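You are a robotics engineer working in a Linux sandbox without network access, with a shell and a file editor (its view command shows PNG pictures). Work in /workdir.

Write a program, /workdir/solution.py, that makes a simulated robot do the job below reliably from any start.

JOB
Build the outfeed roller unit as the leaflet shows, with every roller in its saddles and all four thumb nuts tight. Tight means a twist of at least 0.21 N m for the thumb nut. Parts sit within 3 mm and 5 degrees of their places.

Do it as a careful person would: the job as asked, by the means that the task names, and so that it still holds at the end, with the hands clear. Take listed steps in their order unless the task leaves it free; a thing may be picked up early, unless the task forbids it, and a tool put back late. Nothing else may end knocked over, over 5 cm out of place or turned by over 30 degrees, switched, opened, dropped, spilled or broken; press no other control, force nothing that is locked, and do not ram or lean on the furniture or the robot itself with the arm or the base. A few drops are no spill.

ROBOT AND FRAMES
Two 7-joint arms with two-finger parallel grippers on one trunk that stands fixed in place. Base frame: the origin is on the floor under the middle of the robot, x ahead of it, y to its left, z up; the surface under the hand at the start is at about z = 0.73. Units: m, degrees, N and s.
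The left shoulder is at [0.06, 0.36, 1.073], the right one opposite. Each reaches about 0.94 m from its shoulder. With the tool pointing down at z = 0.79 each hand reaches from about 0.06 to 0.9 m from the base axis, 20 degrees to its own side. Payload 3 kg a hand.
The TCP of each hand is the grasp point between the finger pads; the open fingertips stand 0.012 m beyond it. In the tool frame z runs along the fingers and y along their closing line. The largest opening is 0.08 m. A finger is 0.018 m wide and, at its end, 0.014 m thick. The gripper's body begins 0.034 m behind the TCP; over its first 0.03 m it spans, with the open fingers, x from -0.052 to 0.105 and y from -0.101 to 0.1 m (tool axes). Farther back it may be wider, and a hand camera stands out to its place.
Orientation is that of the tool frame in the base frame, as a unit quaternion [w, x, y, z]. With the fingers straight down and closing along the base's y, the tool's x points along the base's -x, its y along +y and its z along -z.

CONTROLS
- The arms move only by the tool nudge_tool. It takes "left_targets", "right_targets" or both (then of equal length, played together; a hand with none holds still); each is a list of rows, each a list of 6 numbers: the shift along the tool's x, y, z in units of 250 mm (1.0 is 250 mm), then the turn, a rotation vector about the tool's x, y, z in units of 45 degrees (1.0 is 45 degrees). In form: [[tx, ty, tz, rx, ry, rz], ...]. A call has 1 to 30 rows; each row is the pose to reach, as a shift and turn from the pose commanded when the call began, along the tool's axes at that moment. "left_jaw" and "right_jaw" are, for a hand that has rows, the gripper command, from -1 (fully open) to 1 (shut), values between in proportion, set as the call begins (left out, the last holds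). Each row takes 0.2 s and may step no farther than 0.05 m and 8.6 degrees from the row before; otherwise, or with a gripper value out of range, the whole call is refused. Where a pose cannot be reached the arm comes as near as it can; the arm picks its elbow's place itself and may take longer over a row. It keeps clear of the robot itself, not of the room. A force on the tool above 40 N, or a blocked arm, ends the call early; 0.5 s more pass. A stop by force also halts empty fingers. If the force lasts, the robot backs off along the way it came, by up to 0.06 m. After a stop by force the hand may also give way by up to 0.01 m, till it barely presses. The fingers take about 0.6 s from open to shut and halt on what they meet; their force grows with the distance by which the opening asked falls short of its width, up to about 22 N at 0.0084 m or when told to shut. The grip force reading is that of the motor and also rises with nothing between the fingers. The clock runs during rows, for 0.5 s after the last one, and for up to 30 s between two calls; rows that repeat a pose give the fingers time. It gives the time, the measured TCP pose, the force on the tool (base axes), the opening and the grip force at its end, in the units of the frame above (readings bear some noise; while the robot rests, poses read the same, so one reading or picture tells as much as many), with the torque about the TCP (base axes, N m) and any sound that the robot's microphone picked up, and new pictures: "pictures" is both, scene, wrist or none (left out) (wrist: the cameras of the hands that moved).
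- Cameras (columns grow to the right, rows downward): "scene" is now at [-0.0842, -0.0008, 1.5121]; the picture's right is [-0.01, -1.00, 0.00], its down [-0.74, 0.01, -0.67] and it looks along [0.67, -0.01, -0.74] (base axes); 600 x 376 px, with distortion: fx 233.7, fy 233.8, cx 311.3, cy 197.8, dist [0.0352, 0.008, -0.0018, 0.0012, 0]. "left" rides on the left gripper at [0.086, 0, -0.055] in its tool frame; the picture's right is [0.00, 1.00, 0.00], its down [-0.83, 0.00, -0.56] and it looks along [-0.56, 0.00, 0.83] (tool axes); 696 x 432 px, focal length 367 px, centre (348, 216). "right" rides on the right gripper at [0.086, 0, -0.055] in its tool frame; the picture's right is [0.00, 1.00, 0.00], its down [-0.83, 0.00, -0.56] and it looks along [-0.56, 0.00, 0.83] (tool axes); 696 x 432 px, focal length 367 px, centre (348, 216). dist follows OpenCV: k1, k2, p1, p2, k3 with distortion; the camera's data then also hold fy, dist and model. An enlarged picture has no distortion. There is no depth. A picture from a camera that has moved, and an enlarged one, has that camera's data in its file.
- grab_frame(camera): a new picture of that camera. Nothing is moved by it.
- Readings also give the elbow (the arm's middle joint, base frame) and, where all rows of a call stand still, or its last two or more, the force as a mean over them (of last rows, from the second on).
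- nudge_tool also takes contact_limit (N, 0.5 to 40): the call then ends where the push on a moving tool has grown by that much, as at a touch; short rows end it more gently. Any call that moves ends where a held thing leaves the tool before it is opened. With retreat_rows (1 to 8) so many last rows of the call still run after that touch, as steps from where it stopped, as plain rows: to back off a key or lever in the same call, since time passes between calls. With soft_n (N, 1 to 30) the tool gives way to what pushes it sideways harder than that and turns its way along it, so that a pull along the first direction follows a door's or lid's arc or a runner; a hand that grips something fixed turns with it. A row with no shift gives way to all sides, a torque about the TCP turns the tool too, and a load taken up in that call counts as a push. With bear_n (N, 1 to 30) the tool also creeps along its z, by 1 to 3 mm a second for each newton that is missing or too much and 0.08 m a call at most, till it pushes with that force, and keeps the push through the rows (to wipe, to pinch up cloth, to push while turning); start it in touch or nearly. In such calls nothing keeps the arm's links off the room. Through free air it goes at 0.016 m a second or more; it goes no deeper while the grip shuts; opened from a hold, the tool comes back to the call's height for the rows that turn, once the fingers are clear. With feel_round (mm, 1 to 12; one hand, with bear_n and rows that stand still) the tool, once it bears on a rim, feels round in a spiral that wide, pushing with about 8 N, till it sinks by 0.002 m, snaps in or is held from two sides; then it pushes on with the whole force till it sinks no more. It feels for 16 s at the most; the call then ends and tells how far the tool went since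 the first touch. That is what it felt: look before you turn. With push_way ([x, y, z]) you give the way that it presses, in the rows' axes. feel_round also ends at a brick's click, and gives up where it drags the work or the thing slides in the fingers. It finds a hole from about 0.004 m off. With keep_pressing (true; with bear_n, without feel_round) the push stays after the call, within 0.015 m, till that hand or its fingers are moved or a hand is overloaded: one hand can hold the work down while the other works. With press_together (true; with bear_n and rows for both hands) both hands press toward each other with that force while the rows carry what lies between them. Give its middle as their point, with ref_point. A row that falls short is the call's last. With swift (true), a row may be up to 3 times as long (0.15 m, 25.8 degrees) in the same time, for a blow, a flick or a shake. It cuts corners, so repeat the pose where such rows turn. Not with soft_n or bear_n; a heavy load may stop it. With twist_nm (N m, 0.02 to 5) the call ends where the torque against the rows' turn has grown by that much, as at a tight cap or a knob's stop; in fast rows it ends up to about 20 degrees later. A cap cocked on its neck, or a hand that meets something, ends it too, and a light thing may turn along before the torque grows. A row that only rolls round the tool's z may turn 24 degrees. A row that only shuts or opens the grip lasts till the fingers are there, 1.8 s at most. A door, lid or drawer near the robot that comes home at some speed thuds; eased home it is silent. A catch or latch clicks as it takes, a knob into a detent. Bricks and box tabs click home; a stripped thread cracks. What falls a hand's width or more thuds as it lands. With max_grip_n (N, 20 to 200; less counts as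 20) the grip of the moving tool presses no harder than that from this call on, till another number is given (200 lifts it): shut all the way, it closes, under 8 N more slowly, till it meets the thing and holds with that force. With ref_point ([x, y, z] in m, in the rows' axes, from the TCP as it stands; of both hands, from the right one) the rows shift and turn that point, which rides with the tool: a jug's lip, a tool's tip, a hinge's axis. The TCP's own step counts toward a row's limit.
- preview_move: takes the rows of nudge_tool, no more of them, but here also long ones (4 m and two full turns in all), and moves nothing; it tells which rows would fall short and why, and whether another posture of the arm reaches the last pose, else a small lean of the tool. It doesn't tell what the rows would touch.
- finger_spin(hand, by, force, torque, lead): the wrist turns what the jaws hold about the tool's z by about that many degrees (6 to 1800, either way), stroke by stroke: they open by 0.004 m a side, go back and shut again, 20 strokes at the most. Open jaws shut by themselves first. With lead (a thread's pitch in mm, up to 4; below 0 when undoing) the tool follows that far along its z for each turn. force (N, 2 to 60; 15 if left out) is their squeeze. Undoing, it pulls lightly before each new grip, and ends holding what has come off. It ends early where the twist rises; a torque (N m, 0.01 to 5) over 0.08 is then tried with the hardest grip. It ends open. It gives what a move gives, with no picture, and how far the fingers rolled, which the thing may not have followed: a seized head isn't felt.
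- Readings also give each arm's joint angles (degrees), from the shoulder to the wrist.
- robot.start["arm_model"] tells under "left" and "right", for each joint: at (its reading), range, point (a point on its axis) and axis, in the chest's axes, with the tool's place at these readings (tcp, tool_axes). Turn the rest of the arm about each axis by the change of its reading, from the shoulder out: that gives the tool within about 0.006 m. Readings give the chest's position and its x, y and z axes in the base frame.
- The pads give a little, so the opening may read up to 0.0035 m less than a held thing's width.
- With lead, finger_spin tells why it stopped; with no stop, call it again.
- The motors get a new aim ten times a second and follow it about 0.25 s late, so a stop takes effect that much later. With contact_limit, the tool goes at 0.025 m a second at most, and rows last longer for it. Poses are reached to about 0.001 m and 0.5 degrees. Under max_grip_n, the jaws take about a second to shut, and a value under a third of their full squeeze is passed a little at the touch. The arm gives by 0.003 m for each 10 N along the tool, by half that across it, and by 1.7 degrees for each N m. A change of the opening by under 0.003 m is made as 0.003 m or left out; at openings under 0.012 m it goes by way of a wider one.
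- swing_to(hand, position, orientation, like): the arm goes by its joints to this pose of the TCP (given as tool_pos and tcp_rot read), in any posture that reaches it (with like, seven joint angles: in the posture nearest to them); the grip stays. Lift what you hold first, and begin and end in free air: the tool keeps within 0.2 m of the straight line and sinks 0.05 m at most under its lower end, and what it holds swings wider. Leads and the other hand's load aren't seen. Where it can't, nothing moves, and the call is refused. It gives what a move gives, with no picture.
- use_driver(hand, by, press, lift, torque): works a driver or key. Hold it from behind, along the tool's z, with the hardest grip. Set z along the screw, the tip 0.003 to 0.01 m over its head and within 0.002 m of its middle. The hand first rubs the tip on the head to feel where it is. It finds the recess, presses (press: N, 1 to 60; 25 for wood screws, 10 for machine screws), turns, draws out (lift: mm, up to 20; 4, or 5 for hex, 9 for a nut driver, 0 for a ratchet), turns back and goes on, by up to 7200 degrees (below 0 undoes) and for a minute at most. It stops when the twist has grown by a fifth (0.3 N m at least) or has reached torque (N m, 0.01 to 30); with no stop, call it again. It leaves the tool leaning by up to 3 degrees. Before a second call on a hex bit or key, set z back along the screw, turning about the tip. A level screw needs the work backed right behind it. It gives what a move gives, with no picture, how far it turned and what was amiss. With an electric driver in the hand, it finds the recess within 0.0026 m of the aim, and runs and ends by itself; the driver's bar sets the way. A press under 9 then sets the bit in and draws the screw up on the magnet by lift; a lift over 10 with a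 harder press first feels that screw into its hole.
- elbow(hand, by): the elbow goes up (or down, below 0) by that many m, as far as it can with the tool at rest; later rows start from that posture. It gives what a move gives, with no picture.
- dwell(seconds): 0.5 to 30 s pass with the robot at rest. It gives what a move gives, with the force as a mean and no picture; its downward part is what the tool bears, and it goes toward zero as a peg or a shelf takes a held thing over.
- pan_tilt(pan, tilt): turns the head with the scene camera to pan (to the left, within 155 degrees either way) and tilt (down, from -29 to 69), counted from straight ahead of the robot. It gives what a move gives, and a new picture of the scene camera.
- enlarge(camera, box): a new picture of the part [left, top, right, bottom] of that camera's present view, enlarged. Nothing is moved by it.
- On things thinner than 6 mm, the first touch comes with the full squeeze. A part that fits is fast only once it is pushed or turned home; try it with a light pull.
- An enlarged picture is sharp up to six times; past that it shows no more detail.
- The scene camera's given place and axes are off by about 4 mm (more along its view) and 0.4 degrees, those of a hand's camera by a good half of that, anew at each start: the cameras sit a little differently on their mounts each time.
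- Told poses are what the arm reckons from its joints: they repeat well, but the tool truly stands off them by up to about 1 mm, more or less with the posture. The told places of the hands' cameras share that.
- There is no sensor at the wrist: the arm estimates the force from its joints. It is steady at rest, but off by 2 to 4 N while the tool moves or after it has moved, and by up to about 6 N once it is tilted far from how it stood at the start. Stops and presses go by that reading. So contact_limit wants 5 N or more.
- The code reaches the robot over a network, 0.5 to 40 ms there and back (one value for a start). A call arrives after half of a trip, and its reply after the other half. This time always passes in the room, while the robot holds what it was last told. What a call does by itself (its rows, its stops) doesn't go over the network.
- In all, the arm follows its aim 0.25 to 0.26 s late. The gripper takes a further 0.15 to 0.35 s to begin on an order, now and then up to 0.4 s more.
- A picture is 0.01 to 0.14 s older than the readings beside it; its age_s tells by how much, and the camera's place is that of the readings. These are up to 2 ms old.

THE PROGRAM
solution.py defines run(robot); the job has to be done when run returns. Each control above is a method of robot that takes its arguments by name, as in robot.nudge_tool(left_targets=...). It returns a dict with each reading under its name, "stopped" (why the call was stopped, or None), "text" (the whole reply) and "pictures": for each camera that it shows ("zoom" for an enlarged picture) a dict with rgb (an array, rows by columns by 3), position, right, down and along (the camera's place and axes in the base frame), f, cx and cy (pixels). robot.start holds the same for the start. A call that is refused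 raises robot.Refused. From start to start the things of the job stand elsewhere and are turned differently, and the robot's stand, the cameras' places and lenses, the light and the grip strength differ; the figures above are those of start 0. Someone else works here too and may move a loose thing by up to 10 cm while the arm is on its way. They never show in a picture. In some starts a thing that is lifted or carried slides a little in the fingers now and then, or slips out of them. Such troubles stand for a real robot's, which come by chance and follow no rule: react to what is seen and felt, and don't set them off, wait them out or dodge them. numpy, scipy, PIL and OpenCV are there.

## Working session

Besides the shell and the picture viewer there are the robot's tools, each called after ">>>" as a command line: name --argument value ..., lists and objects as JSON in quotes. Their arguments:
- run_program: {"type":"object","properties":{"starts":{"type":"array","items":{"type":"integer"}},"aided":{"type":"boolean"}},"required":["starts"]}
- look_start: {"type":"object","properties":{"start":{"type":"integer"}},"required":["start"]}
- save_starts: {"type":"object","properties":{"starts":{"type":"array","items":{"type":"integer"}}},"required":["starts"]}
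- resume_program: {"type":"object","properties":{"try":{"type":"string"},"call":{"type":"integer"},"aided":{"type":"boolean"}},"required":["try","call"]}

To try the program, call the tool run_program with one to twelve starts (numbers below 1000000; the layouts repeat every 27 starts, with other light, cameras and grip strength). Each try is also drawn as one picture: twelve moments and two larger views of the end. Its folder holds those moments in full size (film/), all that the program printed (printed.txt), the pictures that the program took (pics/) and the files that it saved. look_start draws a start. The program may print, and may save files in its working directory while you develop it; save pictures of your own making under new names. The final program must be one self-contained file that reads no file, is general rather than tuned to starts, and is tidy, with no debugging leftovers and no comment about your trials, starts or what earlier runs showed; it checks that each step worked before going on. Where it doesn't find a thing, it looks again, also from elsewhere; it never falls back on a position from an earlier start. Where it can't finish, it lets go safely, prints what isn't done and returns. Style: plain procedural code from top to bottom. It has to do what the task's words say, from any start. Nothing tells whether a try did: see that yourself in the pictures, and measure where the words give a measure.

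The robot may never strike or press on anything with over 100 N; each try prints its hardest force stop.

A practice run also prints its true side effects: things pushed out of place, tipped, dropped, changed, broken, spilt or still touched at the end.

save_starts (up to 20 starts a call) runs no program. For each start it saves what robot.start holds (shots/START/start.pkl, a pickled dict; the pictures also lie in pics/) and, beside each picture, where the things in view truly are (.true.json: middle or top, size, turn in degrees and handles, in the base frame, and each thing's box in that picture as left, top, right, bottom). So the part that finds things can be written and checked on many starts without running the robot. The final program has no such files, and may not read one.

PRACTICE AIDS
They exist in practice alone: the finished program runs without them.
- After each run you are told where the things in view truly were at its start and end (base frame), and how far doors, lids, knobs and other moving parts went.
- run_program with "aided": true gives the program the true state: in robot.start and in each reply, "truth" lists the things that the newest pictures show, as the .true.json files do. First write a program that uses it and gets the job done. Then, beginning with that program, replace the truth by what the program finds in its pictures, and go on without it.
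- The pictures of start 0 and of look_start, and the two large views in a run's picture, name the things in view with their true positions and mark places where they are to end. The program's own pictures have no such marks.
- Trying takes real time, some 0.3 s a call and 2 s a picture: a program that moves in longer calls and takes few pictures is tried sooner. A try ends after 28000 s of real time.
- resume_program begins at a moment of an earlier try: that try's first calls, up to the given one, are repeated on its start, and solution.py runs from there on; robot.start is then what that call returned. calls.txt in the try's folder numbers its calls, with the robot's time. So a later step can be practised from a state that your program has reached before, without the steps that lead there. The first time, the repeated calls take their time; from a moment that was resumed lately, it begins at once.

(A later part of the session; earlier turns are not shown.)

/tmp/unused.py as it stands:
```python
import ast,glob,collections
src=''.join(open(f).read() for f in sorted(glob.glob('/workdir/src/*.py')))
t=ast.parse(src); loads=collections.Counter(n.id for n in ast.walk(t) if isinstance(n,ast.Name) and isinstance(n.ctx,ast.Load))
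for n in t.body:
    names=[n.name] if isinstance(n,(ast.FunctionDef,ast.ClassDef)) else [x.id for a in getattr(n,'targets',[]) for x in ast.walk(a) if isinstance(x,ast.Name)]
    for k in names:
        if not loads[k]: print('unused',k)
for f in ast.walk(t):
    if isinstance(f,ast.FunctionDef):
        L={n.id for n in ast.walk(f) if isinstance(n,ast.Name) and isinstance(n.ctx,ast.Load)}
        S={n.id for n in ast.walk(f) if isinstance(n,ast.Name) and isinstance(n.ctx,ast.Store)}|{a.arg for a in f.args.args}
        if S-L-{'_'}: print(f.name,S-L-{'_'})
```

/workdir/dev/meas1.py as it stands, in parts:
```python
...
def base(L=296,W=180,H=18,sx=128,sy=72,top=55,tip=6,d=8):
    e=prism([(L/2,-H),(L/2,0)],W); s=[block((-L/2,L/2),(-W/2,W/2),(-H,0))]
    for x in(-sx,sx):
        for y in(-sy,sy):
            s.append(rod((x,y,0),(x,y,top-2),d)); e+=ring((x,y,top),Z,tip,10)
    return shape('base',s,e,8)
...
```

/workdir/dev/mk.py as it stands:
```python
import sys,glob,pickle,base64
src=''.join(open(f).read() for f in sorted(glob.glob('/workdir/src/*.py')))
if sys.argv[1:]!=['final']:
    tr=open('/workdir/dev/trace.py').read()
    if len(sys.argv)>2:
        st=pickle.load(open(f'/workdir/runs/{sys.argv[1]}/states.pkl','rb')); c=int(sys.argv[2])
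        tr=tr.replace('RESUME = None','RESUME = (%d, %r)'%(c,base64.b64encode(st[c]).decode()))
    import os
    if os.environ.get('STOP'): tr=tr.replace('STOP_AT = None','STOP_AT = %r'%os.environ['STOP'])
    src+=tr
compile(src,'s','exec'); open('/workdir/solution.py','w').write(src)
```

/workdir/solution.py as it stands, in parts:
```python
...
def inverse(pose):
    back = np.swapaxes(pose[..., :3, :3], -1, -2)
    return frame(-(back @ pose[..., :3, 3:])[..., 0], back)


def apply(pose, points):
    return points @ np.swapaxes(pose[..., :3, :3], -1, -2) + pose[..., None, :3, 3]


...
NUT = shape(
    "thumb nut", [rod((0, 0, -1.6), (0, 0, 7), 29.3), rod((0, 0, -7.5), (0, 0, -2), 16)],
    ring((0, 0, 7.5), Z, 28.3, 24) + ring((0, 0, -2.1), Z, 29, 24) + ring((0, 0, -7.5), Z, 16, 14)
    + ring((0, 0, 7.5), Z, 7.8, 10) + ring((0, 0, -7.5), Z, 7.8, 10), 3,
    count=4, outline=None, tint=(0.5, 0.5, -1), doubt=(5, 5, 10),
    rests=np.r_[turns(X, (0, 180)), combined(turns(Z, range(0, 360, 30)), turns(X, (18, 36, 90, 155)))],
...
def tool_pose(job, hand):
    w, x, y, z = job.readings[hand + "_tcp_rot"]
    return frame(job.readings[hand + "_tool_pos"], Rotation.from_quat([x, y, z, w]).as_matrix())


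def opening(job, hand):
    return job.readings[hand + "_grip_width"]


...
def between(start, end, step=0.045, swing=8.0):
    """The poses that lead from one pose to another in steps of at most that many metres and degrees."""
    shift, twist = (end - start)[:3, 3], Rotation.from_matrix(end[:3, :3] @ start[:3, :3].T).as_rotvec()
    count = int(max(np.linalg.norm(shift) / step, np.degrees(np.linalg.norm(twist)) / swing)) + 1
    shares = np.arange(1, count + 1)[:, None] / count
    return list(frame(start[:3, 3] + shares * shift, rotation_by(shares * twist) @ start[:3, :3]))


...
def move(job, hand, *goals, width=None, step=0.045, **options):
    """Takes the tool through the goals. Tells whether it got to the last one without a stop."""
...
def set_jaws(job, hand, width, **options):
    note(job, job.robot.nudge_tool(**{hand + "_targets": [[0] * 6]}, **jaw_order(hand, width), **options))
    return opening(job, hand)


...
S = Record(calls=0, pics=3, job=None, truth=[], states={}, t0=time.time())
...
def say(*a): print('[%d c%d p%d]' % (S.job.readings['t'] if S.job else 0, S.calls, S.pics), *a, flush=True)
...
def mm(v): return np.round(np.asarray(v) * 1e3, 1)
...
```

```bash
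cd /workdir && cat src/l_job.py src/g_room.py src/f_motion.py; cat dev/h_drag.py dev/h_keeper.py
```

```text
# ---------------------------------------------------------------- the job

def new_job(robot):
    """All that the program knows, as it stands at the start."""
    start = robot.start
    job = Record(robot=robot, readings=dict(start), hand="right", chance=np.random.default_rng(0),
                 things=[], base=None, floor=TABLE, in_doubt=True, load=None, last_seen=None, tried=[],
                 shoulders={}, mounts={}, corrections={}, shots={}, lenses={})
    for hand in HANDS:
        job.shoulders[hand] = np.add(start["arm_model"][hand]["point"][0], start["chest position"])
        job.mounts[hand] = inverse(tool_pose(job, hand)) @ camera_pose(start["pictures"][hand])
        job.corrections[hand], job.shots[hand] = np.eye(4), []
        job.lenses[hand] = in_tool_frame(tool_view(job, hand, start["pictures"][hand]))
    return job


def knows_the_table(job):
    return not job.in_doubt or survey(job, job.base.pose[:3, 3])


def fit_all(job, model):
    """Seats all parts of a kind, the nearest first, but those last that give trouble. Tells whether that worked."""
    searches = 0
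    for _ in range(12 + 6 * model.count):
        if not knows_the_table(job):
            break
        if job.last_seen is not None:
            search_near(job, model)
        if not free_seats(job, model):
            break
        if all(part.tries >= 6 for part in loose_parts(job, model)):
            if searches == 4:
                break
            searches += 1
            search(job, model)
        parts = loose_parts(job, model)
        if parts:
            fit_part(job, min(parts, key=lambda part: (part.tries // 3, distance(part.pose, job.base.pose))))
    return not free_seats(job, model)


def build(job):
    """Goes through the leaflet's steps, as far as they succeed."""
    if not survey(job, overview(job)):
        return
    for model in PARTS:
        if not fit_all(job, model):
            return
    for nut in 2 * things_of(job, NUT):
        if not nut.tight and knows_the_table(job) and nut.seat is not None:
            tighten(job, nut)


def clear_hands(job):
    """Sets down what is still held, and takes both arms away from the work."""
    for hand in (job.hand, other_hand(job.hand)):
        try:
            if job.load is not None:
                set_down(job, hand)
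            park(job, hand)
        except Exception as trouble:
            print(f"The {hand} hand may not be clear: {trouble!r}")
            job.load = None


def report(job):
    counts = {model.name: len(free_seats(job, model)) for model in PARTS}
    missing = [f"{count} x {name} not in place" for name, count in counts.items() if count]
    missing += ["a thumb nut not tight" for nut in things_of(job, NUT) if nut.seat is not None and not nut.tight]
    print("Not done: " + ", ".join(missing) if missing else "The roller unit is built and its thumb nuts are tight.")


def run(robot):
    job = new_job(robot)
    try:
        for hand in HANDS:
            park(job, hand)
            calibrate(job, hand, [doubled_picture(job, hand)])
        build(job)
    except Exception as trouble:
        print("Stopped:", repr(trouble))
    clear_hands(job)
    report(job)


# ---------------------------------------------------------------- reach and room

WRIST_BACK, WRIST_ASIDE, UPPER_ARM, LOWER_ARM = 0.207, 0.088, 0.3266, 0.3928
FINGER = np.r_[grid((-6, -2, 2, 6), (0, 5, 10, 14.5), (12,)), grid((-9, 9), (0, 5, 10, 14.5), (9, 2, -6)),
               grid((-10, 0, 10), (8, 21), (-15,)), grid((-11, 0, 11), (12, 27), (-25,))] * MM
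PALM = np.r_[grid((-21, -7, 7, 21), np.linspace(-98, 98, 15), (-34,)),
             grid((-30, 30), np.linspace(-98, 98, 15), (-50, -90)),
             grid((-50, -36), (-30, -15, 0, 15, 30), (-35, -75)),
             [(x, y, z) for y in (-12, 0, 12) for x, z in ((45, -62), (60, -62), (76, -60), (95, -47), (108, -68))],
             np.concatenate([48 * spokes(Z, 12) + (0, 0, z) for z in (-115, -150, -190)])] * MM
FOREARM = grid(np.arange(-0.03, 0.25, 0.025), np.arange(-0.1, 0.11, 0.025))


def wrist_of(job, hand, poses):
    fingers = poses[..., :3, 2]
    behind = poses[..., :3, 3] - WRIST_BACK * fingers
    return behind + WRIST_ASIDE * unit(np.cross(fingers, np.cross(job.shoulders[hand] - behind, fingers)))


def lean_of(poses):
    return arc(-poses[..., 2, 2])


def posture(job, hand, poses):
    """Roughly the joint angles at which an arm, with its elbow up, holds the tool at these poses."""
    out = wrist_of(job, hand, poses) - job.shoulders[hand]
    stretch, out = np.linalg.norm(out, axis=-1), unit(out)
    at_shoulder, at_wrist = (arc((near ** 2 + stretch ** 2 - far ** 2) / (2 * near * stretch))
                             for near, far in ((UPPER_ARM, LOWER_ARM), (LOWER_ARM, UPPER_ARM)))
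    heading = -SIDE[hand] * np.degrees(np.arctan2(out[..., 1], out[..., 0]))
    local = np.einsum("...i,...ij->...j", out, poses[..., :3, :3])
    roll = SIDE[hand] * np.degrees(np.arctan2(-local[..., 1], -local[..., 0]))
    return np.stack([heading, arc(out[..., 2]) - at_shoulder - 14.6, 0 * roll, at_shoulder + at_wrist + 26.7, 0 * roll,
                     arc(local[..., 2]) - at_wrist - 12.1, (roll + 225) % 360 - 225], axis=-1)


def strain(job, hand, poses):
    """How awkward tool poses are for an arm; infinite where it can't take them."""
    stretch, lean = np.linalg.norm(wrist_of(job, hand, poses) - job.shoulders[hand], axis=-1), lean_of(poses)
    joints = posture(job, hand, poses)
    bend, roll = joints[..., 5], abs(joints[..., 6] + 45)
    cost = ((lean / 25) ** 2 + (np.maximum(stretch - 0.68, 0) / 0.018) ** 2 + (np.maximum(roll - 90, 0) / 40) ** 2
            + np.maximum(9 - bend, 0) * lean / 400)
    possible = ((stretch < UPPER_ARM + LOWER_ARM - 2 * MM) & (stretch > 0.27) & (roll < 148) & (bend > -25)
                & (lean < 56) & (SIDE[hand] * poses[..., 1, 3] > -0.25))
    return np.where(possible, cost, np.inf)


def within_reach(job, pose):
    """An upright pose, tipped by up to 3 degrees towards the nearer shoulder if it is at the very end of reach."""
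    out = min(((pose[:3, 3] - shoulder) * (1, 1, 0) for shoulder in job.shoulders.values()), key=np.linalg.norm)
    excess = np.linalg.norm(out) - (UPPER_ARM + LOWER_ARM + WRIST_ASIDE - 0.012)
    tip = rotation_by(np.cross(unit(out), Z) * np.clip(excess / WRIST_BACK, 0, 0.052))
    return frame(pose[:3, 3], tip @ pose[:3, :3])


def relief(job, without=None):
    """Maps of the height of all that is on the table, in cells of a millimetre: a fine one for the fingers, which
    leaves one thing out, and a coarse one for the rest of the hand."""
    heights = np.full(np.round(np.multiply(CELLS, CELL / MM)).astype(int), job.floor, np.float32)
    for thing in job.things:
        if thing is not without:
            emboss(heights, thing)
    fine = cv2.dilate(heights, np.ones((5, 5)))
    if without in job.things:
        emboss(heights, without)
    return Record(fine=fine, coarse=cv2.dilate(heights, np.ones((17, 17))))


def emboss(heights, thing):
    for solid in (moved_solid(solid, thing.pose) for solid in thing.model.solids):
        cells = (solid.corners[:, :2] - CORNER) / MM
        low, high = (np.clip(ends, 0, heights.shape).astype(int) for ends in (cells.min(0), cells.max(0) + 2))
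        x, y = (CORNER[i] + np.arange(low[i], high[i]) * MM for i in (0, 1))
        upward = solid.normals[:, 2] + 1e-6
        levels = (solid.offsets - x[:, None, None] * solid.normals[:, 0] - y[:, None] * solid.normals[:, 1]) / upward
        top, bottom = levels[..., upward > 0].min(-1), levels[..., upward < 0].max(-1)
        part = heights[low[0]:high[0], low[1]:high[1]]
        np.maximum(part, np.where(top > bottom, top, 0), out=part, casting="unsafe")


def heights_at(heights, points):
    cells = np.clip(np.round((points[..., :2] - CORNER) / MM).astype(int), 0, np.subtract(heights.shape, 1))
    return heights[cells[..., 0], cells[..., 1]]


def height_over(heights, points):
    return (points[..., 2] - heights_at(heights, points)).min(-1)


def finger_room(maps, poses, widths):
    one = FINGER + np.multiply.outer(np.divide(widths, 2), Y)[..., None, :]
    return height_over(maps.fine, apply(poses, np.concatenate([one, one * (1, -1, 1)], axis=-2))) - 1.2 * MM


def headroom(job, hand, maps, poses, widths):
    """How far the tool could sink from these poses before fingers, palm or forearm come too near to something."""
    wrist = wrist_of(job, hand, poses)[..., None, :]
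    back = unit(job.shoulders[hand] - wrist)
    underside = wrist + FOREARM[:, :1] * back + FOREARM[:, 1:] * unit(np.cross(back, Z)) - 0.06 * Z
    body = np.concatenate([apply(poses, PALM), underside], axis=-2)
    return np.minimum(finger_room(maps, poses, widths), height_over(maps.coarse, body) - 3 * MM)


def room_for(job, hand, maps, poses, width):
    """The headroom of a hand, together with the part that it carries."""
    room = headroom(job, hand, maps, poses, width)
    if job.load is None:
        return room
    body = np.r_[job.load.model.points, job.load.model.corners]
    return np.minimum(room, height_over(maps.coarse, apply(poses @ job.load.held, body)))


def swing_over(job, hand, goal):
    """Rises and swings the arm over a goal, so high that hand and load pass over all even if they tilt on the way.
    Tells whether it got there."""
    start, span = tool_pose(job, hand), 0.1
    if job.load is not None:
        span = max(np.linalg.norm(apply(job.load.held, job.load.model.corners), axis=1).max(), span)
    level = job.floor + 0.17 + span * np.sin(np.radians(min(lean_of(start) + lean_of(goal), 90)))
    if start[2, 3] < level - 0.01:
        move(job, hand, raised(start, level - start[2, 3]))
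        if job.readings["stopped"] or tool_pose(job, hand)[2, 3] < level - 0.04:
            return False
    over = raised(goal, max(level - goal[2, 3], 0))
    try:
        note(job, job.robot.swing_to(hand=hand, position=over[:3, 3].tolist(), like=posture(job, hand, over).tolist(),
                                     orientation=np.roll(Rotation.from_matrix(over[:3, :3]).as_quat(), 1).tolist()))
    except job.robot.Refused:
        job.readings["stopped"] = None
    return distance(tool_pose(job, hand), over) < 0.01


def park(job, hand):
    """Takes an arm to its place of rest. Where no swing leads there, it goes straight for a bit, towards a place ahead
    of its shoulder where it turns about most freely, and takes up its usual posture."""
    home, ahead = (frame((x, y * SIDE[hand], z), tool_turn()) for x, y, z in ((0.35, 0.5, 1.05), (0.6, 0.4, 1.07)))
    for _ in range(8):
        if distance(tool_pose(job, hand), home) < 0.02 or swing_over(job, hand, home) and move(job, hand, home):
            return
        note(job, job.robot.elbow(hand=hand, by=0.3))
        start = raised(tool_pose(job, hand), 0.05)
        move(job, hand, start, *between(start, ahead)[:4])
        swing_over(job, hand, tool_pose(job, hand))
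    raise Stuck(f"the {hand} arm doesn't get to its place of rest")


def travel(job, hand, goal, width=None, clearance=-np.inf):
    """Parks the other arm and goes to a goal, which is raised till it has that clearance. A short way is taken as low
    as things allow, a long one by a swing, if need be from the place of rest. Tells whether it got there."""
    park(job, other_hand(hand))
    start, maps, wide = tool_pose(job, hand), relief(job), max(opening(job, hand), width or 0)
    goal = raised(goal, max(clearance - room_for(job, hand, maps, goal, wide), 0))
    if np.linalg.norm((goal - start)[:2, 3]) < 0.12 and angle_of(start[:3, :3].T @ goal[:3, :3]) < 25:
        lift = 6 * MM - room_for(job, hand, maps, np.array([start] + between(start, goal, 0.006, 2)), wide).min()
        detour = [raised(start, lift), raised(goal, lift)] if lift > 0 else []
        return move(job, hand, *detour, goal, width=width, step=0.03)
    if not swing_over(job, hand, goal):
        if job.readings["stopped"]:
            return False
        park(job, hand)
        if not swing_over(job, hand, goal):
            return False
    return move(job, hand, goal, width=width, step=0.04)


# ---------------------------------------------------------------- moving the arms

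HANDS = ("left", "right")
SIDE = {"left": 1, "right": -1}
DOWN = np.diag([-1.0, 1.0, -1.0])
FULL_OPENING = 0.08


class Stuck(Exception):
    """An arm can't be got out of the way."""


def other_hand(hand):
    return HANDS[hand == "left"]


def note(job, reply):
    """Keeps a reply's readings. After a hard stop it is in doubt where things lie."""
    job.readings.update(reply)
    job.in_doubt |= "passed its limit" in (reply.get("stopped") or "")
    return reply


def tool_pose(job, hand):
    w, x, y, z = job.readings[hand + "_tcp_rot"]
    return frame(job.readings[hand + "_tool_pos"], Rotation.from_quat([x, y, z, w]).as_matrix())


def opening(job, hand):
    return job.readings[hand + "_grip_width"]


def tool_turn(yaw=0, pitch=0):
    """Fingers down, with the camera towards the robot at yaw 0; pitch lifts the camera's side."""
    return turn(Z, yaw) @ DOWN @ turn(Y, pitch)


def between(start, end, step=0.045, swing=8.0):
    """The poses that lead from one pose to another in steps of at most that many metres and degrees."""
    shift, twist = (end - start)[:3, 3], Rotation.from_matrix(end[:3, :3] @ start[:3, :3].T).as_rotvec()
    count = int(max(np.linalg.norm(shift) / step, np.degrees(np.linalg.norm(twist)) / swing)) + 1
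    shares = np.arange(1, count + 1)[:, None] / count
    return list(frame(start[:3, 3] + shares * shift, rotation_by(shares * twist) @ start[:3, :3]))


def rows_to(job, hand, poses):
    relative = inverse(tool_pose(job, hand)) @ np.array(poses)
    twists = Rotation.from_matrix(relative[:, :3, :3]).as_rotvec(degrees=True)
    return np.c_[relative[:, :3, 3] / 0.25, twists / 45].tolist()


def jaw_order(hand, width):
    return {} if width is None else {hand + "_jaw": float(np.clip(1 - 2 * width / FULL_OPENING, -1, 1))}


def move(job, hand, *goals, width=None, step=0.045, **options):
    """Takes the tool through the goals. Tells whether it got to the last one without a stop."""
    poses = []
    for start, end in zip((tool_pose(job, hand),) + goals, goals):
        poses += between(start, end, step)
    poses.append(poses[-1])
    for part in np.array_split(poses, (len(poses) + 29) // 30):
        rows = {hand + "_targets": rows_to(job, hand, part)}
        reply = note(job, job.robot.nudge_tool(**rows, **jaw_order(hand, width), **options))
        if reply["stopped"] or distance(tool_pose(job, hand), part[-1]) > 6 * MM:
            return False
    return True


def set_jaws(job, hand, width, **options):
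    note(job, job.robot.nudge_tool(**{hand + "_targets": [[0] * 6]}, **jaw_order(hand, width), **options))
    return opening(job, hand)

def put_nut(job, along):
    for nut in sorted(loose_parts(job, NUT), key=lambda n: (-round(n.pose[2, 2], 1), distance(n.pose, job.base.pose)))[:3]:
        rough = plan_grip(job, nut, HANDS)
        if rough is None or lean_of(rough.pose) > 3: continue
        hand = job.hand = rough.hand
        plan = plan_grip(job, nut, [hand]) if look_closely(job, nut, rough) else None
        if plan is None or not take(job, nut, plan): continue
        carrying_view(job, hand)
        goals = job.base.pose @ frame(np.array([(s * along, 0, 7.5) for s in (-1, 1)]) * MM)
        goals = combined(goals, frame(rotation=turns(Z, (90, 270)))) @ frame(rotation=DOWN) @ frame(-nut.held[:3, 3])
        goal = goals[strain(job, hand, goals).argmin()]
        travel(job, hand, raised(goal, .05))
        far = carrying_view(job, hand)
        if far is None: set_down(job, hand); continue
        old = job.base.pose; measure_unit(job, [far]); goal = job.base.pose @ inverse(old) @ goal
        move(job, hand, raised(goal, .004)); move(job, hand, raised(goal, -.001), contact_limit=7)
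        part, pose = job.load, tool_pose(job, hand)
        set_jaws(job, hand, part.width + .008); part.pose, job.load = pose @ part.held, None; job.things.append(part); check(job, hand, part)
        say('PUT', mm(apply(inverse(job.base.pose), part.pose[None, :3, 3])))
        return part
def forced_drag(job, part):
    keep = plan_grip; globals()['plan_grip'] = lambda *a: None
    before = part.pose; say('== forced', part.model.name, 'try 0 at', mm(before[:3, 3]).astype(int), 'up', before[2, :3].round(1))
    drag(job, part); globals()['plan_grip'] = keep
    say('DRAGGED', part.model.name, part in job.things, mm((part.pose - before)[:3, 3]), part.pose[2, :3].round(2))
wrap('move', lambda r, c, job, h, *a, **k: k.get('step') == .004 and say('   dragforce', r, job.readings[h + '_contact_force']))

real_fit_all = fit_all
def fit_all(job, model): return model in (SADDLE, ROLLER) or (model is not NUT and real_fit_all(job, model))
real_push, real_insert = push_home, insert
TESTS = {'keeper strip': [(0, 0, .7), (2.3, 0, 0), (0, 2.3, 0), (0, 0, -.7), (-1.5, -1.5, .5), (0, 0, 1.1), (0, 0, -1.1), (0, -2, .3)], 'side rail': [(0, 0, 1), (0, 1.2, -.6), (2.3, 0, 0), (0, -2.3, 0), (0, -1.3, -.6), (-1.5, 1, .4)]}
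S.off = None
def push_home(job, hand, seat, depth):
    x, y, a = S.off or (0, 0, 0); S.off = None
    say('TEST', x, y, a)
    grip = (seat @ inverse(job.load.held))[:3, 3] * (1, 1, 0) + seat[:3, 3] * Z
    change = frame(grip + seat[:3, :3] @ (x * MM, y * MM, 0), turn(Z, a)) @ frame(-grip)
    real_push(job, hand, change @ seat, depth)
def insert(job, hand):
    part = job.load; tests = TESTS[part.model.name]
    for _ in range(4 if part.model is KEEPER else 3):
        if not tests or plan_seat(job, hand) is None: break
        S.off = tests.pop(0)
        if not real_insert(job, hand): return False
        T = min((t for t in S.truth if part.model.name in t['name']), key=lambda t: np.linalg.norm(part.pose[:3, 3] - t['centre']))
        say('RESULT true', T['centre'], T['tilt'])
        move(job, hand, raised(tool_pose(job, hand), part.model.entry + 0.012))
    return real_insert(job, hand)
```

```bash
cd /workdir && grep -nE '^.{121,}$' src/*.py; python3 /tmp/unused.py; cat > dev/h_drop2.py <<'EOF'

luck = np.random.default_rng()
real_swing_over = swing_over
S.drops = {}
ODDS = {'side rail': .05, 'saddle': .02, 'roller': .0, 'keeper strip': .3, 'thumb nut': .45}
def swing_over(job, hand, goal):
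    part = job.load
    if part is None or opening(job, hand) < .005 or S.drops.get(part.model.name, 0) >= (1 if part.model.outline else 3) or luck.random() > ODDS[part.model.name]:
        return real_swing_over(job, hand, goal)
    way = between(tool_pose(job, hand), goal, .005, 2)
    if not real_swing_over(job, hand, way[int(luck.uniform(.6 if part.model is NUT else .3, 1) * len(way))]): return False
    S.drops[part.model.name] = S.drops.get(part.model.name, 0) + 1
    say('PUT DROP', mm(apply(inverse(job.base.pose), (tool_pose(job, hand) @ part.held)[None, :3, 3]))[0].astype(int))
    set_jaws(job, hand, part.width + .012); move(job, hand, tool_pose(job, hand)); set_jaws(job, hand, 0)
    job.readings['stopped'] = 'dropped'
    return False
EOF
python3 dev/mk.py && cat dev/h_drop2.py >> solution.py && python3 -c "compile(open('/workdir/solution.py').read(),'s','exec')"
```

```text
unused run
```

>>> run_program --starts '[199,200,201,202,203,204,205,206]' --aided true

```text
start 199: the program ran to its end; ended at 1951 s after 1062 calls; force stops 0; side effects: none; picture: runs/046_start199/film.png
truly, at the start (base frame, m): side rail middle [0.581, -0.04, 0.756], turned -90.0 degrees; keeper strip middle [0.71, -0.352, 0.753], turned 0.0 degrees; side rail middle [0.855, -0.04, 0.756], turned -90.0 degrees; keeper strip middle [0.71, -0.407, 0.753], turned 0.0 degrees; nylon saddle middle [0.533, -0.118, 0.75], turned -51.0 degrees; nylon saddle middle [0.581, -0.242, 0.75], turned -95.0 degrees; nylon saddle middle [0.517, -0.069, 0.745], turned 150.0 degrees; nylon saddle middle [0.918, -0.318, 0.738], turned -111.0 degrees; nylon saddle middle [0.741, -0.247, 0.75], turned -111.0 degrees; nylon saddle middle [0.556, -0.304, 0.75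], turned 36.0 degrees; nylon saddle middle [0.51, -0.293, 0.741], turned -107.0 degrees; nylon saddle middle [0.544, -0.23, 0.75], turned 115.0 degrees; steel roller middle [0.585, 0.241, 0.759], turned 0.0 degrees; steel roller middle [0.655, 0.241, 0.759], turned 0.0 degrees; steel roller middle [0.725, 0.241, 0.759], turned 0.0 degrees; steel roller middle [0.839, 0.219, 0.757], turned 77.0 degrees
truly, at the end (base frame, m): side rail middle [0.641, -0.042, 0.774], turned -90.0 degrees; keeper strip middle [0.641, -0.042, 0.795], turned 90.0 degrees; side rail middle [0.79, -0.043, 0.774], turned 89.0 degrees; keeper strip middle [0.789, -0.043, 0.795], turned 90.0 degrees; nylon saddle middle [0.642, -0.011, 0.78], turned 90.0 degrees; nylon saddle middle [0.79, -0.073, 0.78], turned -91.0 degrees; nylon saddle middle [0.641, -0.073, 0.78], turned 90.0 degrees; nylon saddle middle [0.791, 0.05, 0.78], turned 89.0 degrees; nylon saddle middle [0.641, -0.134, 0.78], turned -90.0 degrees; nylon saddle middle [0.79, -0.011, 0.78], turned -91.0 degrees; steel roller middle [0.715, -0.135, 0.785], turned -90.0 degrees; steel roller middle [0.716, -0.072, 0.785], turned 90.0 degrees; steel roller middle [0.715, -0.011, 0.785], turned 90.0 degrees; steel roller middle [0.717, 0.051, 0.785], turned -90.0 degrees; thumb nut middle [0.641, -0.169, 0.807], turned -92.0 degrees; thumb nut middle [0.791, 0.086, 0.807], turned 131.0 degrees

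start 200: the program ran to its end; ended at 2430 s after 1281 calls; force stops 0; side effects: none; picture: runs/046_start200/film.png
truly, at the start (base frame, m): side rail middle [0.481, 0.06, 0.756], turned -90.0 degrees; keeper strip middle [0.61, -0.252, 0.753], turned 0.0 degrees; side rail middle [0.755, 0.06, 0.756], turned -90.0 degrees; keeper strip middle [0.61, -0.307, 0.753], turned 0.0 degrees; nylon saddle middle [0.628, -0.358, 0.741], turned -61.0 degrees; nylon saddle middle [0.657, -0.215, 0.75], turned 94.0 degrees; nylon saddle middle [0.62, -0.206, 0.75], turned -4.0 degrees; nylon saddle middle [0.416, -0.174, 0.745], turned 5.0 degrees; nylon saddle middle [0.464, -0.214, 0.75], turned 55.0 degrees; nylon saddle middle [0.58, -0.116, 0.75], turned 150.0 degrees; nylon saddle middle [0.706, -0.357, 0.738], turned -152.0 degrees; nylon saddle middle [0.654, -0.134, 0.75], turned -4.0 degrees; steel roller middle [0.485, 0.341, 0.759], turned 0.0 degrees; steel roller middle [0.555, 0.341, 0.759], turned 0.0 degrees; steel roller middle [0.625, 0.341, 0.759], turned 0.0 degrees; steel roller middle [0.746, 0.341, 0.757], turned 179.0 degrees
truly, at the end (base frame, m): side rail middle [0.542, 0.06, 0.774], turned -91.0 degrees; keeper strip middle [0.543, 0.059, 0.795], turned 89.0 degrees; side rail middle [0.691, 0.058, 0.774], turned -91.0 degrees; keeper strip middle [0.691, 0.057, 0.795], turned 89.0 degrees; nylon saddle middle [0.69, -0.035, 0.78], turned -91.0 degrees; nylon saddle middle [0.541, -0.033, 0.78], turned 89.0 degrees; nylon saddle middle [0.542, 0.029, 0.78], turned 89.0 degrees; steel roller middle [0.618, 0.152, 0.785], turned 90.0 degrees; steel roller middle [0.617, 0.029, 0.785], turned 89.0 degrees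; steel roller middle [0.617, -0.035, 0.785], turned 89.0 degrees; steel roller middle [0.617, 0.09, 0.785], turned -91.0 degrees; thumb nut middle [0.544, 0.188, 0.807], turned -54.0 degrees; thumb nut middle [0.541, -0.068, 0.807], turned -115.0 degrees; thumb nut middle [0.643, -0.005, 0.764], turned 61.0 degrees; thumb nut middle [0.689, -0.07, 0.807], turned 36.0 degrees; folded grey t-shirt middle [0.609, 0.696, 0.759], turned -89.0 degrees

start 201: the program ran to its end; ended at 2163 s after 1429 calls; force stops 0; side effects: none; picture: runs/046_start201/film.png
truly, at the start (base frame, m): side rail middle [0.481, 0.01, 0.756], turned -90.0 degrees; keeper strip middle [0.61, -0.302, 0.753], turned 0.0 degrees; side rail middle [0.768, 0.029, 0.756], turned 103.0 degrees; keeper strip middle [0.61, -0.357, 0.753], turned 0.0 degrees; nylon saddle middle [0.518, -0.252, 0.75], turned -162.0 degrees; nylon saddle middle [0.441, -0.069, 0.75], turned 79.0 degrees; nylon saddle middle [0.431, -0.275, 0.75], turned 110.0 degrees; nylon saddle middle [0.629, -0.229, 0.75], turned -105.0 degrees; nylon saddle middle [0.455, -0.409, 0.741], turned -161.0 degrees; nylon saddle middle [0.586, -0.413, 0.738], turned -179.0 degrees; nylon saddle middle [0.435, -0.194, 0.75], turned -65.0 degrees; nylon saddle middle [0.644, -0.4, 0.746], turned 138.0 degrees; steel roller middle [0.441, 0.299, 0.757], turned 8.0 degrees; steel roller middle [0.555, 0.291, 0.759], turned 0.0 degrees; steel roller middle [0.625, 0.291, 0.759], turned 0.0 degrees; steel roller middle [0.8, 0.303, 0.755], turned -75.0 degrees
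truly, at the end (base frame, m): side rail middle [0.543, 0.009, 0.774], turned -90.0 degrees; keeper strip middle [0.543, 0.009, 0.795], turned 90.0 degrees; side rail middle [0.69, 0.008, 0.774], turned 90.0 degrees; keeper strip middle [0.456, -0.189, 0.75], turned 90.0 degrees; nylon saddle middle [0.69, -0.086, 0.78], turned -90.0 degrees; nylon saddle middle [0.691, -0.023, 0.78], turned -90.0 degrees; steel roller middle [0.616, -0.023, 0.785], turned -90.0 degrees; steel roller middle [0.617, -0.085, 0.785], turned 90.0 degrees; steel roller middle [0.617, 0.039, 0.785], turned 90.0 degrees; steel roller middle [0.617, 0.101, 0.785], turned -90.0 degrees; thumb nut middle [0.532, -0.17, 0.746], turned 169.0 degrees; thumb nut middle [0.8, -0.256, 0.739], turned 49.0 degrees; thumb nut middle [0.692, -0.236, 0.746], turned -140.0 degrees; thumb nut middle [0.748, -0.148, 0.746], turned -72.0 degrees; folded grey t-shirt middle [0.608, 0.646, 0.759], turned -89.0 degrees; folded grey t-shirt middle [0.625, 0.651, 0.739], turned -91.0 degrees

start 202: the program ran to its end; ended at 1776 s after 943 calls; force stops 0; side effects: none; picture: runs/046_start202/film.png
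truly, at the start (base frame, m): side rail middle [0.531, 0.06, 0.756], turned -90.0 degrees; keeper strip middle [0.66, -0.252, 0.753], turned 0.0 degrees; side rail middle [0.839, 0.215, 0.756], turned 95.0 degrees; keeper strip middle [0.66, -0.307, 0.753], turned 0.0 degrees; nylon saddle middle [0.678, -0.355, 0.741], turned 84.0 degrees; nylon saddle middle [0.469, -0.261, 0.746], turned -145.0 degrees; nylon saddle middle [0.492, 0.17, 0.75], turned 110.0 degrees; nylon saddle middle [0.671, -0.136, 0.75], turned -75.0 degrees; nylon saddle middle [0.465, 0.048, 0.745], turned 17.0 degrees; nylon saddle middle [0.855, -0.044, 0.741], turned 91.0 degrees; nylon saddle middle [0.465, -0.034, 0.741], turned 135.0 degrees; nylon saddle middle [0.822, -0.102, 0.75], turned 86.0 degrees; steel roller middle [0.535, 0.341, 0.759], turned 0.0 degrees; steel roller middle [0.605, 0.341, 0.759], turned 0.0 degrees; steel roller middle [0.675, 0.341, 0.759], turned 0.0 degrees; steel roller middle [0.745, 0.341, 0.759], turned 0.0 degrees
truly, at the end (base frame, m): side rail middle [0.593, 0.054, 0.774], turned -89.0 degrees; keeper strip middle [0.594, 0.054, 0.795], turned 90.0 degrees; side rail middle [0.742, 0.057, 0.774], turned 91.0 degrees; keeper strip middle [0.741, 0.056, 0.795], turned 91.0 degrees; nylon saddle middle [0.74, 0.149, 0.78], turned 91.0 degrees; nylon saddle middle [0.743, 0.025, 0.78], turned 91.0 degrees; nylon saddle middle [0.741, 0.087, 0.78], turned 91.0 degrees; nylon saddle middle [0.595, -0.038, 0.78], turned 91.0 degrees; nylon saddle middle [0.743, -0.036, 0.78], turned 91.0 degrees; steel roller middle [0.669, -0.037, 0.785], turned 91.0 degrees; steel roller middle [0.668, 0.024, 0.785], turned 91.0 degrees; steel roller middle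 [0.666, 0.148, 0.785], turned 91.0 degrees; steel roller middle [0.667, 0.086, 0.785], turned 91.0 degrees; thumb nut middle [0.595, -0.073, 0.807], turned -55.0 degrees; thumb nut middle [0.743, -0.071, 0.807], turned -153.0 degrees; thumb nut middle [0.592, 0.183, 0.807], turned 87.0 degrees

start 203: the program ran to its end; ended at 2380 s after 1218 calls; force stops 0; side effects: none; picture: runs/046_start203/film.png
truly, at the start (base frame, m): side rail middle [0.481, -0.04, 0.756], turned -90.0 degrees; keeper strip middle [0.61, -0.352, 0.753], turned 0.0 degrees; side rail middle [0.755, -0.04, 0.756], turned -90.0 degrees; keeper strip middle [0.61, -0.407, 0.753], turned 0.0 degrees; nylon saddle middle [0.646, -0.454, 0.741], turned -172.0 degrees; nylon saddle middle [0.612, -0.274, 0.75], turned 12.0 degrees; nylon saddle middle [0.411, 0.028, 0.738], turned -136.0 degrees; nylon saddle middle [0.78, -0.361, 0.75], turned 108.0 degrees; nylon saddle middle [0.574, -0.456, 0.745], turned 117.0 degrees; nylon saddle middle [0.441, -0.171, 0.75], turned 176.0 degrees; nylon saddle middle [0.609, -0.234, 0.75], turned 124.0 degrees; nylon saddle middle [0.44, -0.113, 0.75], turned -98.0 degrees; steel roller middle [0.485, 0.241, 0.759], turned 0.0 degrees; steel roller middle [0.555, 0.241, 0.759], turned 0.0 degrees; steel roller middle [0.625, 0.241, 0.759], turned 0.0 degrees; steel roller middle [0.739, 0.308, 0.757], turned 167.0 degrees
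truly, at the end (base frame, m): side rail middle [0.539, -0.047, 0.774], turned -90.0 degrees; keeper strip middle [0.539, -0.046, 0.795], turned 90.0 degrees; side rail middle [0.687, -0.048, 0.774], turned -91.0 degrees; keeper strip middle [0.687, -0.047, 0.795], turned 89.0 degrees; nylon saddle middle [0.54, 0.047, 0.78], turned -91.0 degrees; nylon saddle middle [0.687, -0.017, 0.78], turned -91.0 degrees; nylon saddle middle [0.687, -0.078, 0.78], turned 90.0 degrees; nylon saddle middle [0.539, -0.139, 0.78], turned 90.0 degrees; nylon saddle middle [0.686, -0.14, 0.78], turned -91.0 degrees; steel roller middle [0.612, -0.077, 0.785], turned -91.0 degrees; steel roller middle [0.613, -0.14, 0.785], turned 89.0 degrees; steel roller middle [0.614, -0.017, 0.785], turned 89.0 degrees; steel roller middle [0.615, 0.047, 0.785], turned -90.0 degrees; thumb nut middle [0.688, 0.081, 0.807], turned -88.0 degrees; thumb nut middle [0.54, 0.082, 0.807], turned 15.0 degrees; thumb nut middle [0.538, -0.174, 0.807], turned -54.0 degrees

start 204: the program ran to its end; ended at 2231 s after 1173 calls; force stops 0; side effects: none; picture: runs/046_start204/film.png
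truly, at the start (base frame, m): side rail middle [0.581, -0.09, 0.756], turned -90.0 degrees; keeper strip middle [0.71, -0.402, 0.753], turned 0.0 degrees; side rail middle [0.855, -0.09, 0.756], turned -90.0 degrees; keeper strip middle [0.71, -0.457, 0.753], turned 0.0 degrees; nylon saddle middle [0.538, -0.447, 0.75], turned 143.0 degrees; nylon saddle middle [0.67, -0.305, 0.75], turned -2.0 degrees; nylon saddle middle [0.519, -0.087, 0.746], turned -137.0 degrees; nylon saddle middle [0.84, -0.341, 0.75], turned -39.0 degrees; nylon saddle middle [0.781, -0.501, 0.741], turned 7.0 degrees; nylon saddle middle [0.534, -0.14, 0.75], turned 48.0 degrees; nylon saddle middle [0.643, -0.355, 0.75], turned 13.0 degrees; nylon saddle middle [0.79, -0.283, 0.75], turned -15.0 degrees; steel roller middle [0.585, 0.191, 0.759], turned 0.0 degrees; steel roller middle [0.655, 0.191, 0.759], turned 0.0 degrees; steel roller middle [0.725, 0.191, 0.759], turned 0.0 degrees; steel roller middle [0.829, 0.153, 0.757], turned -136.0 degrees
truly, at the end (base frame, m): side rail middle [0.641, -0.092, 0.774], turned -90.0 degrees; keeper strip middle [0.788, -0.091, 0.795], turned 90.0 degrees; side rail middle [0.788, -0.091, 0.774], turned 91.0 degrees; keeper strip middle [0.64, -0.092, 0.795], turned 90.0 degrees; nylon saddle middle [0.641, -0.185, 0.78], turned -89.0 degrees; nylon saddle middle [0.788, -0.059, 0.78], turned -89.0 degrees; nylon saddle middle [0.64, -0.061, 0.78], turned -90.0 degrees; nylon saddle middle [0.788, 0.002, 0.78], turned 91.0 degrees; nylon saddle middle [0.64, -0.123, 0.78], turned -90.0 degrees; steel roller middle [0.715, -0.184, 0.785], turned -89.0 degrees; steel roller middle [0.714, -0.123, 0.785], turned 90.0 degrees; steel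 roller middle [0.714, 0.001, 0.785], turned 90.0 degrees; steel roller middle [0.714, -0.06, 0.785], turned -90.0 degrees; thumb nut middle [0.79, -0.218, 0.807], turned 132.0 degrees; thumb nut middle [0.642, -0.219, 0.807], turned 8.0 degrees; thumb nut middle [0.64, 0.037, 0.807], turned 55.0 degrees

start 205: the program ran to its end; ended at 2243 s after 1196 calls; force stops 0; side effects: none; picture: runs/046_start205/film.png
truly, at the start (base frame, m): side rail middle [0.481, 0.06, 0.756], turned -90.0 degrees; keeper strip middle [0.61, -0.252, 0.753], turned 0.0 degrees; side rail middle [0.755, 0.06, 0.756], turned -90.0 degrees; keeper strip middle [0.61, -0.307, 0.753], turned 0.0 degrees; nylon saddle middle [0.412, -0.01, 0.741], turned -93.0 degrees; nylon saddle middle [0.439, -0.081, 0.75], turned 123.0 degrees; nylon saddle middle [0.44, -0.352, 0.745], turned -90.0 degrees; nylon saddle middle [0.637, -0.363, 0.738], turned 157.0 degrees; nylon saddle middle [0.537, -0.359, 0.741], turned 70.0 degrees; nylon saddle middle [0.619, -0.152, 0.75], turned -88.0 degrees; nylon saddle middle [0.575, -0.137, 0.75], turned 5.0 degrees; nylon saddle middle [0.417, -0.208, 0.745], turned -32.0 degrees; steel roller middle [0.445, 0.346, 0.757], turned -178.0 degrees; steel roller middle [0.555, 0.341, 0.759], turned 0.0 degrees; steel roller middle [0.625, 0.341, 0.759], turned 0.0 degrees; steel roller middle [0.783, 0.369, 0.757], turned -49.0 degrees
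truly, at the end (base frame, m): side rail middle [0.688, 0.056, 0.774], turned -90.0 degrees; keeper strip middle [0.689, 0.055, 0.795], turned 90.0 degrees; side rail middle [0.54, 0.057, 0.774], turned -90.0 degrees; keeper strip middle [0.541, 0.057, 0.795], turned 90.0 degrees; nylon saddle middle [0.688, 0.086, 0.78], turned -90.0 degrees; nylon saddle middle [0.688, 0.025, 0.78], turned -90.0 degrees; nylon saddle middle [0.688, 0.149, 0.78], turned 90.0 degrees; nylon saddle middle [0.54, -0.035, 0.78], turned 90.0 degrees; nylon saddle middle [0.688, -0.037, 0.78], turned 89.0 degrees; steel roller middle [0.614, -0.036, 0.785], turned -90.0 degrees; steel roller middle [0.614, 0.087, 0.785], turned 89.0 degrees; steel roller middle [0.614, 0.025, 0.785], turned 90.0 degrees; steel roller middle [0.614, 0.15, 0.785], turned 90.0 degrees; thumb nut middle [0.541, 0.184, 0.807], turned -30.0 degrees; thumb nut middle [0.689, -0.072, 0.807], turned -155.0 degrees; thumb nut middle [0.541, -0.072, 0.807], turned 149.0 degrees

start 206: the program ran to its end; ended at 2058 s after 1131 calls; force stops 1, the hardest at 40 N; side effects: none; picture: runs/046_start206/film.png
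truly, at the start (base frame, m): side rail middle [0.481, -0.04, 0.756], turned -90.0 degrees; keeper strip middle [0.61, -0.352, 0.753], turned 0.0 degrees; side rail middle [0.755, -0.04, 0.756], turned -90.0 degrees; keeper strip middle [0.61, -0.407, 0.753], turned 0.0 degrees; nylon saddle middle [0.407, -0.367, 0.738], turned -117.0 degrees; nylon saddle middle [0.416, -0.327, 0.741], turned -65.0 degrees; nylon saddle middle [0.439, -0.104, 0.75], turned 74.0 degrees; nylon saddle middle [0.818, -0.149, 0.738], turned -76.0 degrees; nylon saddle middle [0.615, -0.245, 0.75], turned 141.0 degrees; nylon saddle middle [0.486, -0.276, 0.75], turned 56.0 degrees; nylon saddle middle [0.8, -0.196, 0.741], turned 84.0 degrees; nylon saddle middle [0.621, -0.293, 0.75], turned -90.0 degrees; steel roller middle [0.485, 0.241, 0.759], turned 0.0 degrees; steel roller middle [0.555, 0.241, 0.759], turned 0.0 degrees; steel roller middle [0.625, 0.241, 0.759], turned 0.0 degrees; steel roller middle [0.768, 0.293, 0.757], turned 178.0 degrees
truly, at the end (base frame, m): side rail middle [0.542, -0.043, 0.774], turned -90.0 degrees; keeper strip middle [0.543, -0.043, 0.795], turned 90.0 degrees; side rail middle [0.691, -0.042, 0.774], turned -90.0 degrees; keeper strip middle [0.691, -0.042, 0.795], turned 90.0 degrees; nylon saddle middle [0.692, -0.135, 0.78], turned 90.0 degrees; nylon saddle middle [0.542, -0.137, 0.78], turned -90.0 degrees; nylon saddle middle [0.691, -0.011, 0.78], turned 90.0 degrees; nylon saddle middle [0.691, -0.073, 0.78], turned -90.0 degrees; steel roller middle [0.618, -0.135, 0.785], turned -89.0 degrees; steel roller middle [0.616, 0.05, 0.785], turned 90.0 degrees; steel roller middle [0.616, -0.012, 0.785], turned 90.0 degrees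; steel roller middle [0.616, -0.073, 0.785], turned -90.0 degrees; thumb nut middle [0.543, 0.086, 0.807], turned -115.0 degrees; thumb nut middle [0.542, -0.17, 0.807], turned -56.0 degrees; thumb nut middle [0.69, -0.171, 0.807], turned 130.0 degrees; thumb nut middle [0.691, 0.085, 0.807], turned -11.0 degrees
```

```bash
cd /workdir; for s in 199 200 201 202 203 204 205 206; do python3 dev/brief.py 046_start$s 2>&1 | grep -E "^##|DROP|STOP|NOGRIP|LOST|unit!|REF|built|Not done|drag|Stopped" | cut -c1-200 | awk '!seen[$0]++' | head -30; done
```

```text
## 046_start199 (15 plain) 
c297 sad#1 (556,-303,748) LOST:p124 notake:p124 +sad searched
c377 sad (918,-317,735) u-0.0 r c33.2 w24+25 l37 noseat noins:p149 REF down
c692 nut (659,-286,745) r c2.3 w29+25 l0 noseat noins:p238 PUT DROP [-311 -11 139] SOUND ['heard: thud'] down +nut searched
c739 nut (725,-301,744) r c2.3 w29+25 l0 PUT DROP [-182 -23 133] SOUND ['heard: thud'] noins:p247 down +nut searched
c778 nut (738,-224,745) r c9.7 w29+25 l7 noseat noins:p256 PUT DROP [-234 -13 153] SOUND ['heard: thud'] down +nut searched
The roller unit is built and its thumb nuts are tight.
## 046_start200 (14 plain) 
c377 rol (623,341,760) l c1.6 w36+25 l0 STOP[nudge_tool stopped in row 2 (left hand): the held thing left the ] load!w14.9:p149 noins:p149 down searched
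c572 rol (624,339,760) l c2.9 w36+25 l7 STOP[nudge_tool stopped in row 4 (left hand): the held thing left the ] noins:p230 down searched +rol searched
c890 nut (779,-142,745) r c2.3 w29+25 l0 PUT DROP [-167 -44 134] SOUND ['heard: thud'] noins:p343 down +nut searched
c954 nut#1 (562,-171,744) l c2.3 w29+25 l0 PUT DROP [-41 -17 133] noins:p357 down +nut searched
c994 nut (645,-4,764) u-1.0 NOGRIP
c994 nut#1 (645,-4,764) u-1.0 NOGRIP
c994 nut#2 (645,-4,764) u-1.0 NOGRIP
c1065 nut#3 (645,-4,765) u-1.0 NOGRIP dragplan right c0.0 off [ 0. 0. 19.6] way [-50. 0. 0.] LOST:p381 notake:p381 +nut searched
c1094 nut (642,-5,764) u-1.0 NOGRIP
c1094 nut#1 (642,-5,764) u-1.0 NOGRIP
c1094 nut#2 (642,-5,764) u-1.0 NOGRIP
c1094 nut#3 (642,-5,764) u-1.0 NOGRIP dragplan right c0.5 off [ 0. 2. 19.6] way [-20. 0. 0.] LOST:p389 notake:p389 +nut searched
c1122 nut (643,-5,764) u-1.0 NOGRIP
c1122 nut#1 (643,-5,764) u-1.0 NOGRIP
c1122 nut#2 (643,-5,764) u-1.0 NOGRIP
c1122 nut#3 (643,-5,764) u-1.0 NOGRIP dragplan right c0.5 off [ 0. 2. 19.6] way [-50. 0. 0.] LOST:p397 notake:p397 +nut searched
c1152 nut (643,-5,764) u-1.0 NOGRIP
c1152 nut#1 (643,-5,764) u-1.0 NOGRIP
c1152 nut#2 (643,-5,764) u-1.0 NOGRIP
c1152 nut#3 (643,-5,764) u-1.0 NOGRIP dragplan right c0.5 off [ 0. 2. 19.5] way [-50. 0. 0.] LOST:p405 notake:p405 +nut searched
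c1186 nut (643,-5,764) u-1.0 NOGRIP
c1186 nut#1 (643,-5,764) u-1.0 NOGRIP
c1186 nut#2 (643,-5,764) u-1.0 NOGRIP
c1186 nut#3 (643,-5,764) u-1.0 NOGRIP dragplan right c0.5 off [ 0. 2. 19.5] way [-35. 0. 0.] LOST:p413 notake:p413 +nut searched
c1216 nut (643,-5,764) u-1.0 NOGRIP
c1216 nut#1 (643,-5,764) u-1.0 NOGRIP
c1216 nut#2 (643,-5,764) u-1.0 NOGRIP
c1216 nut#3 (643,-5,764) u-1.0 NOGRIP dragplan right c0.0 off [ 0. 0. 19.5] way [-50. 0. 0.] LOST:p420 notake:p420 +nut searched
c1248 nut (643,-5,764) u-1.0 NOGRIP
## 046_start201 (11 plain) 
c198 sad#1 (629,-229,749) +sad LOST:p96 notake:p96 searched
c544 str (610,-356,752) r c1.9 w22+25 l0 PUT DROP [-208 -73 137] SOUND ['heard: thud'] noins:p201 down +str searched
c582 str (677,-192,745) LOST:p209 notake:p209 +str searched
c608 str (678,-191,746) LOST:p216 notake:p216 searched +str searched
c713 str (678,-192,745) r c20.4 w22+7 l15 load!w22.1:p273 noins:p273 e(0,-1,16) LOST:p275 down searched searched searched searched searched searched searched searched searched searched
Not done: 1 x keeper strip not in place, 4 x thumb nut not in place
## 046_start202 (12 plain)  REF
c233 sad#1 (853,-44,738) +sad LOST:p107 notake:p107 searched
c237 sad (861,24,739) l c10.2 w24+25 l37 REF S3
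c566 nut (766,-120,747) r c2.4 w29+25 l0 PUT DROP [-147 21 133] SOUND ['heard: thud'] noins:p209 down +nut searched
c628 nut#1 (628,-156,752) u-0.0 r c17.3 w29+25 l25 noseat noins:p223 PUT DROP [-234 51 214] SOUND ['heard: thud'] down +nut searched
The roller unit is built and its thumb nuts are tight.
## 046_start203 (15 plain) 
c115 rai#1 (754,-40,757) +rai LOST:p70 notake:p70 searched
c138 rai#1 (476,-26,756) r c1.6 w26+25 l0 STOP[nudge_tool stopped in row 2 (right hand): the held thing left the] load!w0.0:p78 noins:p78 down +rai searched
c257 sad (410,28,737) u0.0 r c20.3 w24+25 l29 noseat noins:p112 PUT DROP [ 31 79 187] SOUND ['heard: thud'] down +sad searched
c645 nut (676,-274,745) r c2.3 w29+25 l0 PUT DROP [ 33 0 133] noins:p227 down +nut searched
c685 nut (614,14,764) +nut LOST:p235 notake:p235 searched
c691 nut (668,20,808) u-0.0 +nut LOST:p237 notake:p237 searched
c709 nut#2 (615,14,764) LOST:p243 notake:p243 +nut searched
c755 nut#2 (614,14,764) LOST:p255 notake:p255 +nut searched
c777 nut (614,14,764) LOST:p262 notake:p262 +nut searched
c811 nut (615,14,764) LOST:p270 notake:p270 +nut searched
c845 nut#1 (615,14,764) LOST:p280 notake:p280 +nut searched
c883 nut#1 (615,14,764) LOST:p290 notake:p290 +nut searched
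c1045 nut#1 (522,230,746) r c2.3 w29+25 l0 PUT DROP [160 31 133] SOUND ['heard: thud'] noins:p328 down +nut searched
The roller unit is built and its thumb nuts are tight.
## 046_start204 (13 plain) 
c503 str (710,-401,752) r c2.0 w22+25 l0 PUT DROP [-157 -27 139] noins:p184 down searched
c543 str (710,-457,752) r c2.0 w22+25 l0 e(0,0,8) LOST:p199 +str searched
c595 str (784,-90,804) r c2.3 w22+25 l15 load!w21.7:p208 noins:p208 e(0,0,16) LOST:p210 down +str +str searched
c668 str (751,-366,751) u0.9 LOST:p227 notake:p227 +str searched
c724 nut (609,-292,745) r c2.3 w29+25 l0 noseat noins:p245 PUT DROP [241 111 145] SOUND ['heard: thud'] down +nut searched
c840 nut#1 (594,176,746) r c2.3 w29+25 l0 PUT DROP [-44 88 132] noins:p271 down +nut searched
c984 nut (547,-355,745) r c2.3 w29+25 l0 PUT DROP [-182 63 136] SOUND ['heard: thud'] noins:p304 down +nut searched
The roller unit is built and its thumb nuts are tight.
## 046_start205 (10 plain) 
c87 rai#1 (480,60,756) LOST:p61 notake:p61 +rai searched
c868 nut (478,-189,746) l c2.3 w29+25 l0 noseat noins:p310 PUT DROP [-235 55 140] SOUND ['heard: thud'] down +nut searched
c915 nut (556,-178,746) l c2.3 w29+25 l0 PUT DROP [ 39 -6 134] noins:p320 down +nut searched
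c956 nut (636,116,773) u-0.9 NOGRIP
c956 nut#1 (636,116,773) u-0.9 NOGRIP
c956 nut#2 (636,116,773) u-0.9 NOGRIP
c956 nut#3 (636,116,773) u-0.9 NOGRIP dragplan left c0.5 off [ 0. 2. 21.1] way [-20. 0. 0.] dragplan left c1.0 off [ 0. 4. 22.4] way [-20. 0. 0.]
c1081 nut (622,337,751) u-0.1 l c16.7 w29+25 l23 noseat noins:p393 PUT DROP [272 -46 208] SOUND ['heard: thud'] down +nut searched
The roller unit is built and its thumb nuts are tight.
## 046_start206 (15 plain) 
c318 sad (487,-276,751) r c4.2 w16+25 l0 PUT DROP [-23 18 130] SOUND ['heard: thud'] noins:p132 down +sad searched
c713 nut (535,-268,746) r c2.3 w29+25 l0 PUT DROP [-172 -67 133] SOUND ['heard: thud'] noins:p239 down +nut searched
c748 nut (685,-216,747) r c10.7 w29+25 l15 noseat noins:p247 PUT DROP [242 84 164] SOUND ['heard: thud'] down +nut? searched
c841 nut (570,214,746) u-1.0 l c35.7 w29+25 l45 noseat noins:p268 PUT DROP [265 87 233] SOUND ['heard: thud'] down +nut? searched
c881 nut (510,219,745) u-1.0 r c36.2 w29+25 l45 STOP[nudge_tool stopped in row 2 (right hand): the force on the tool p] noseat noins:p277 REF down find_unit True [-0.3  0.2  0.5] +nut? +nut?
The roller unit is built and its thumb nuts are tight.
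```

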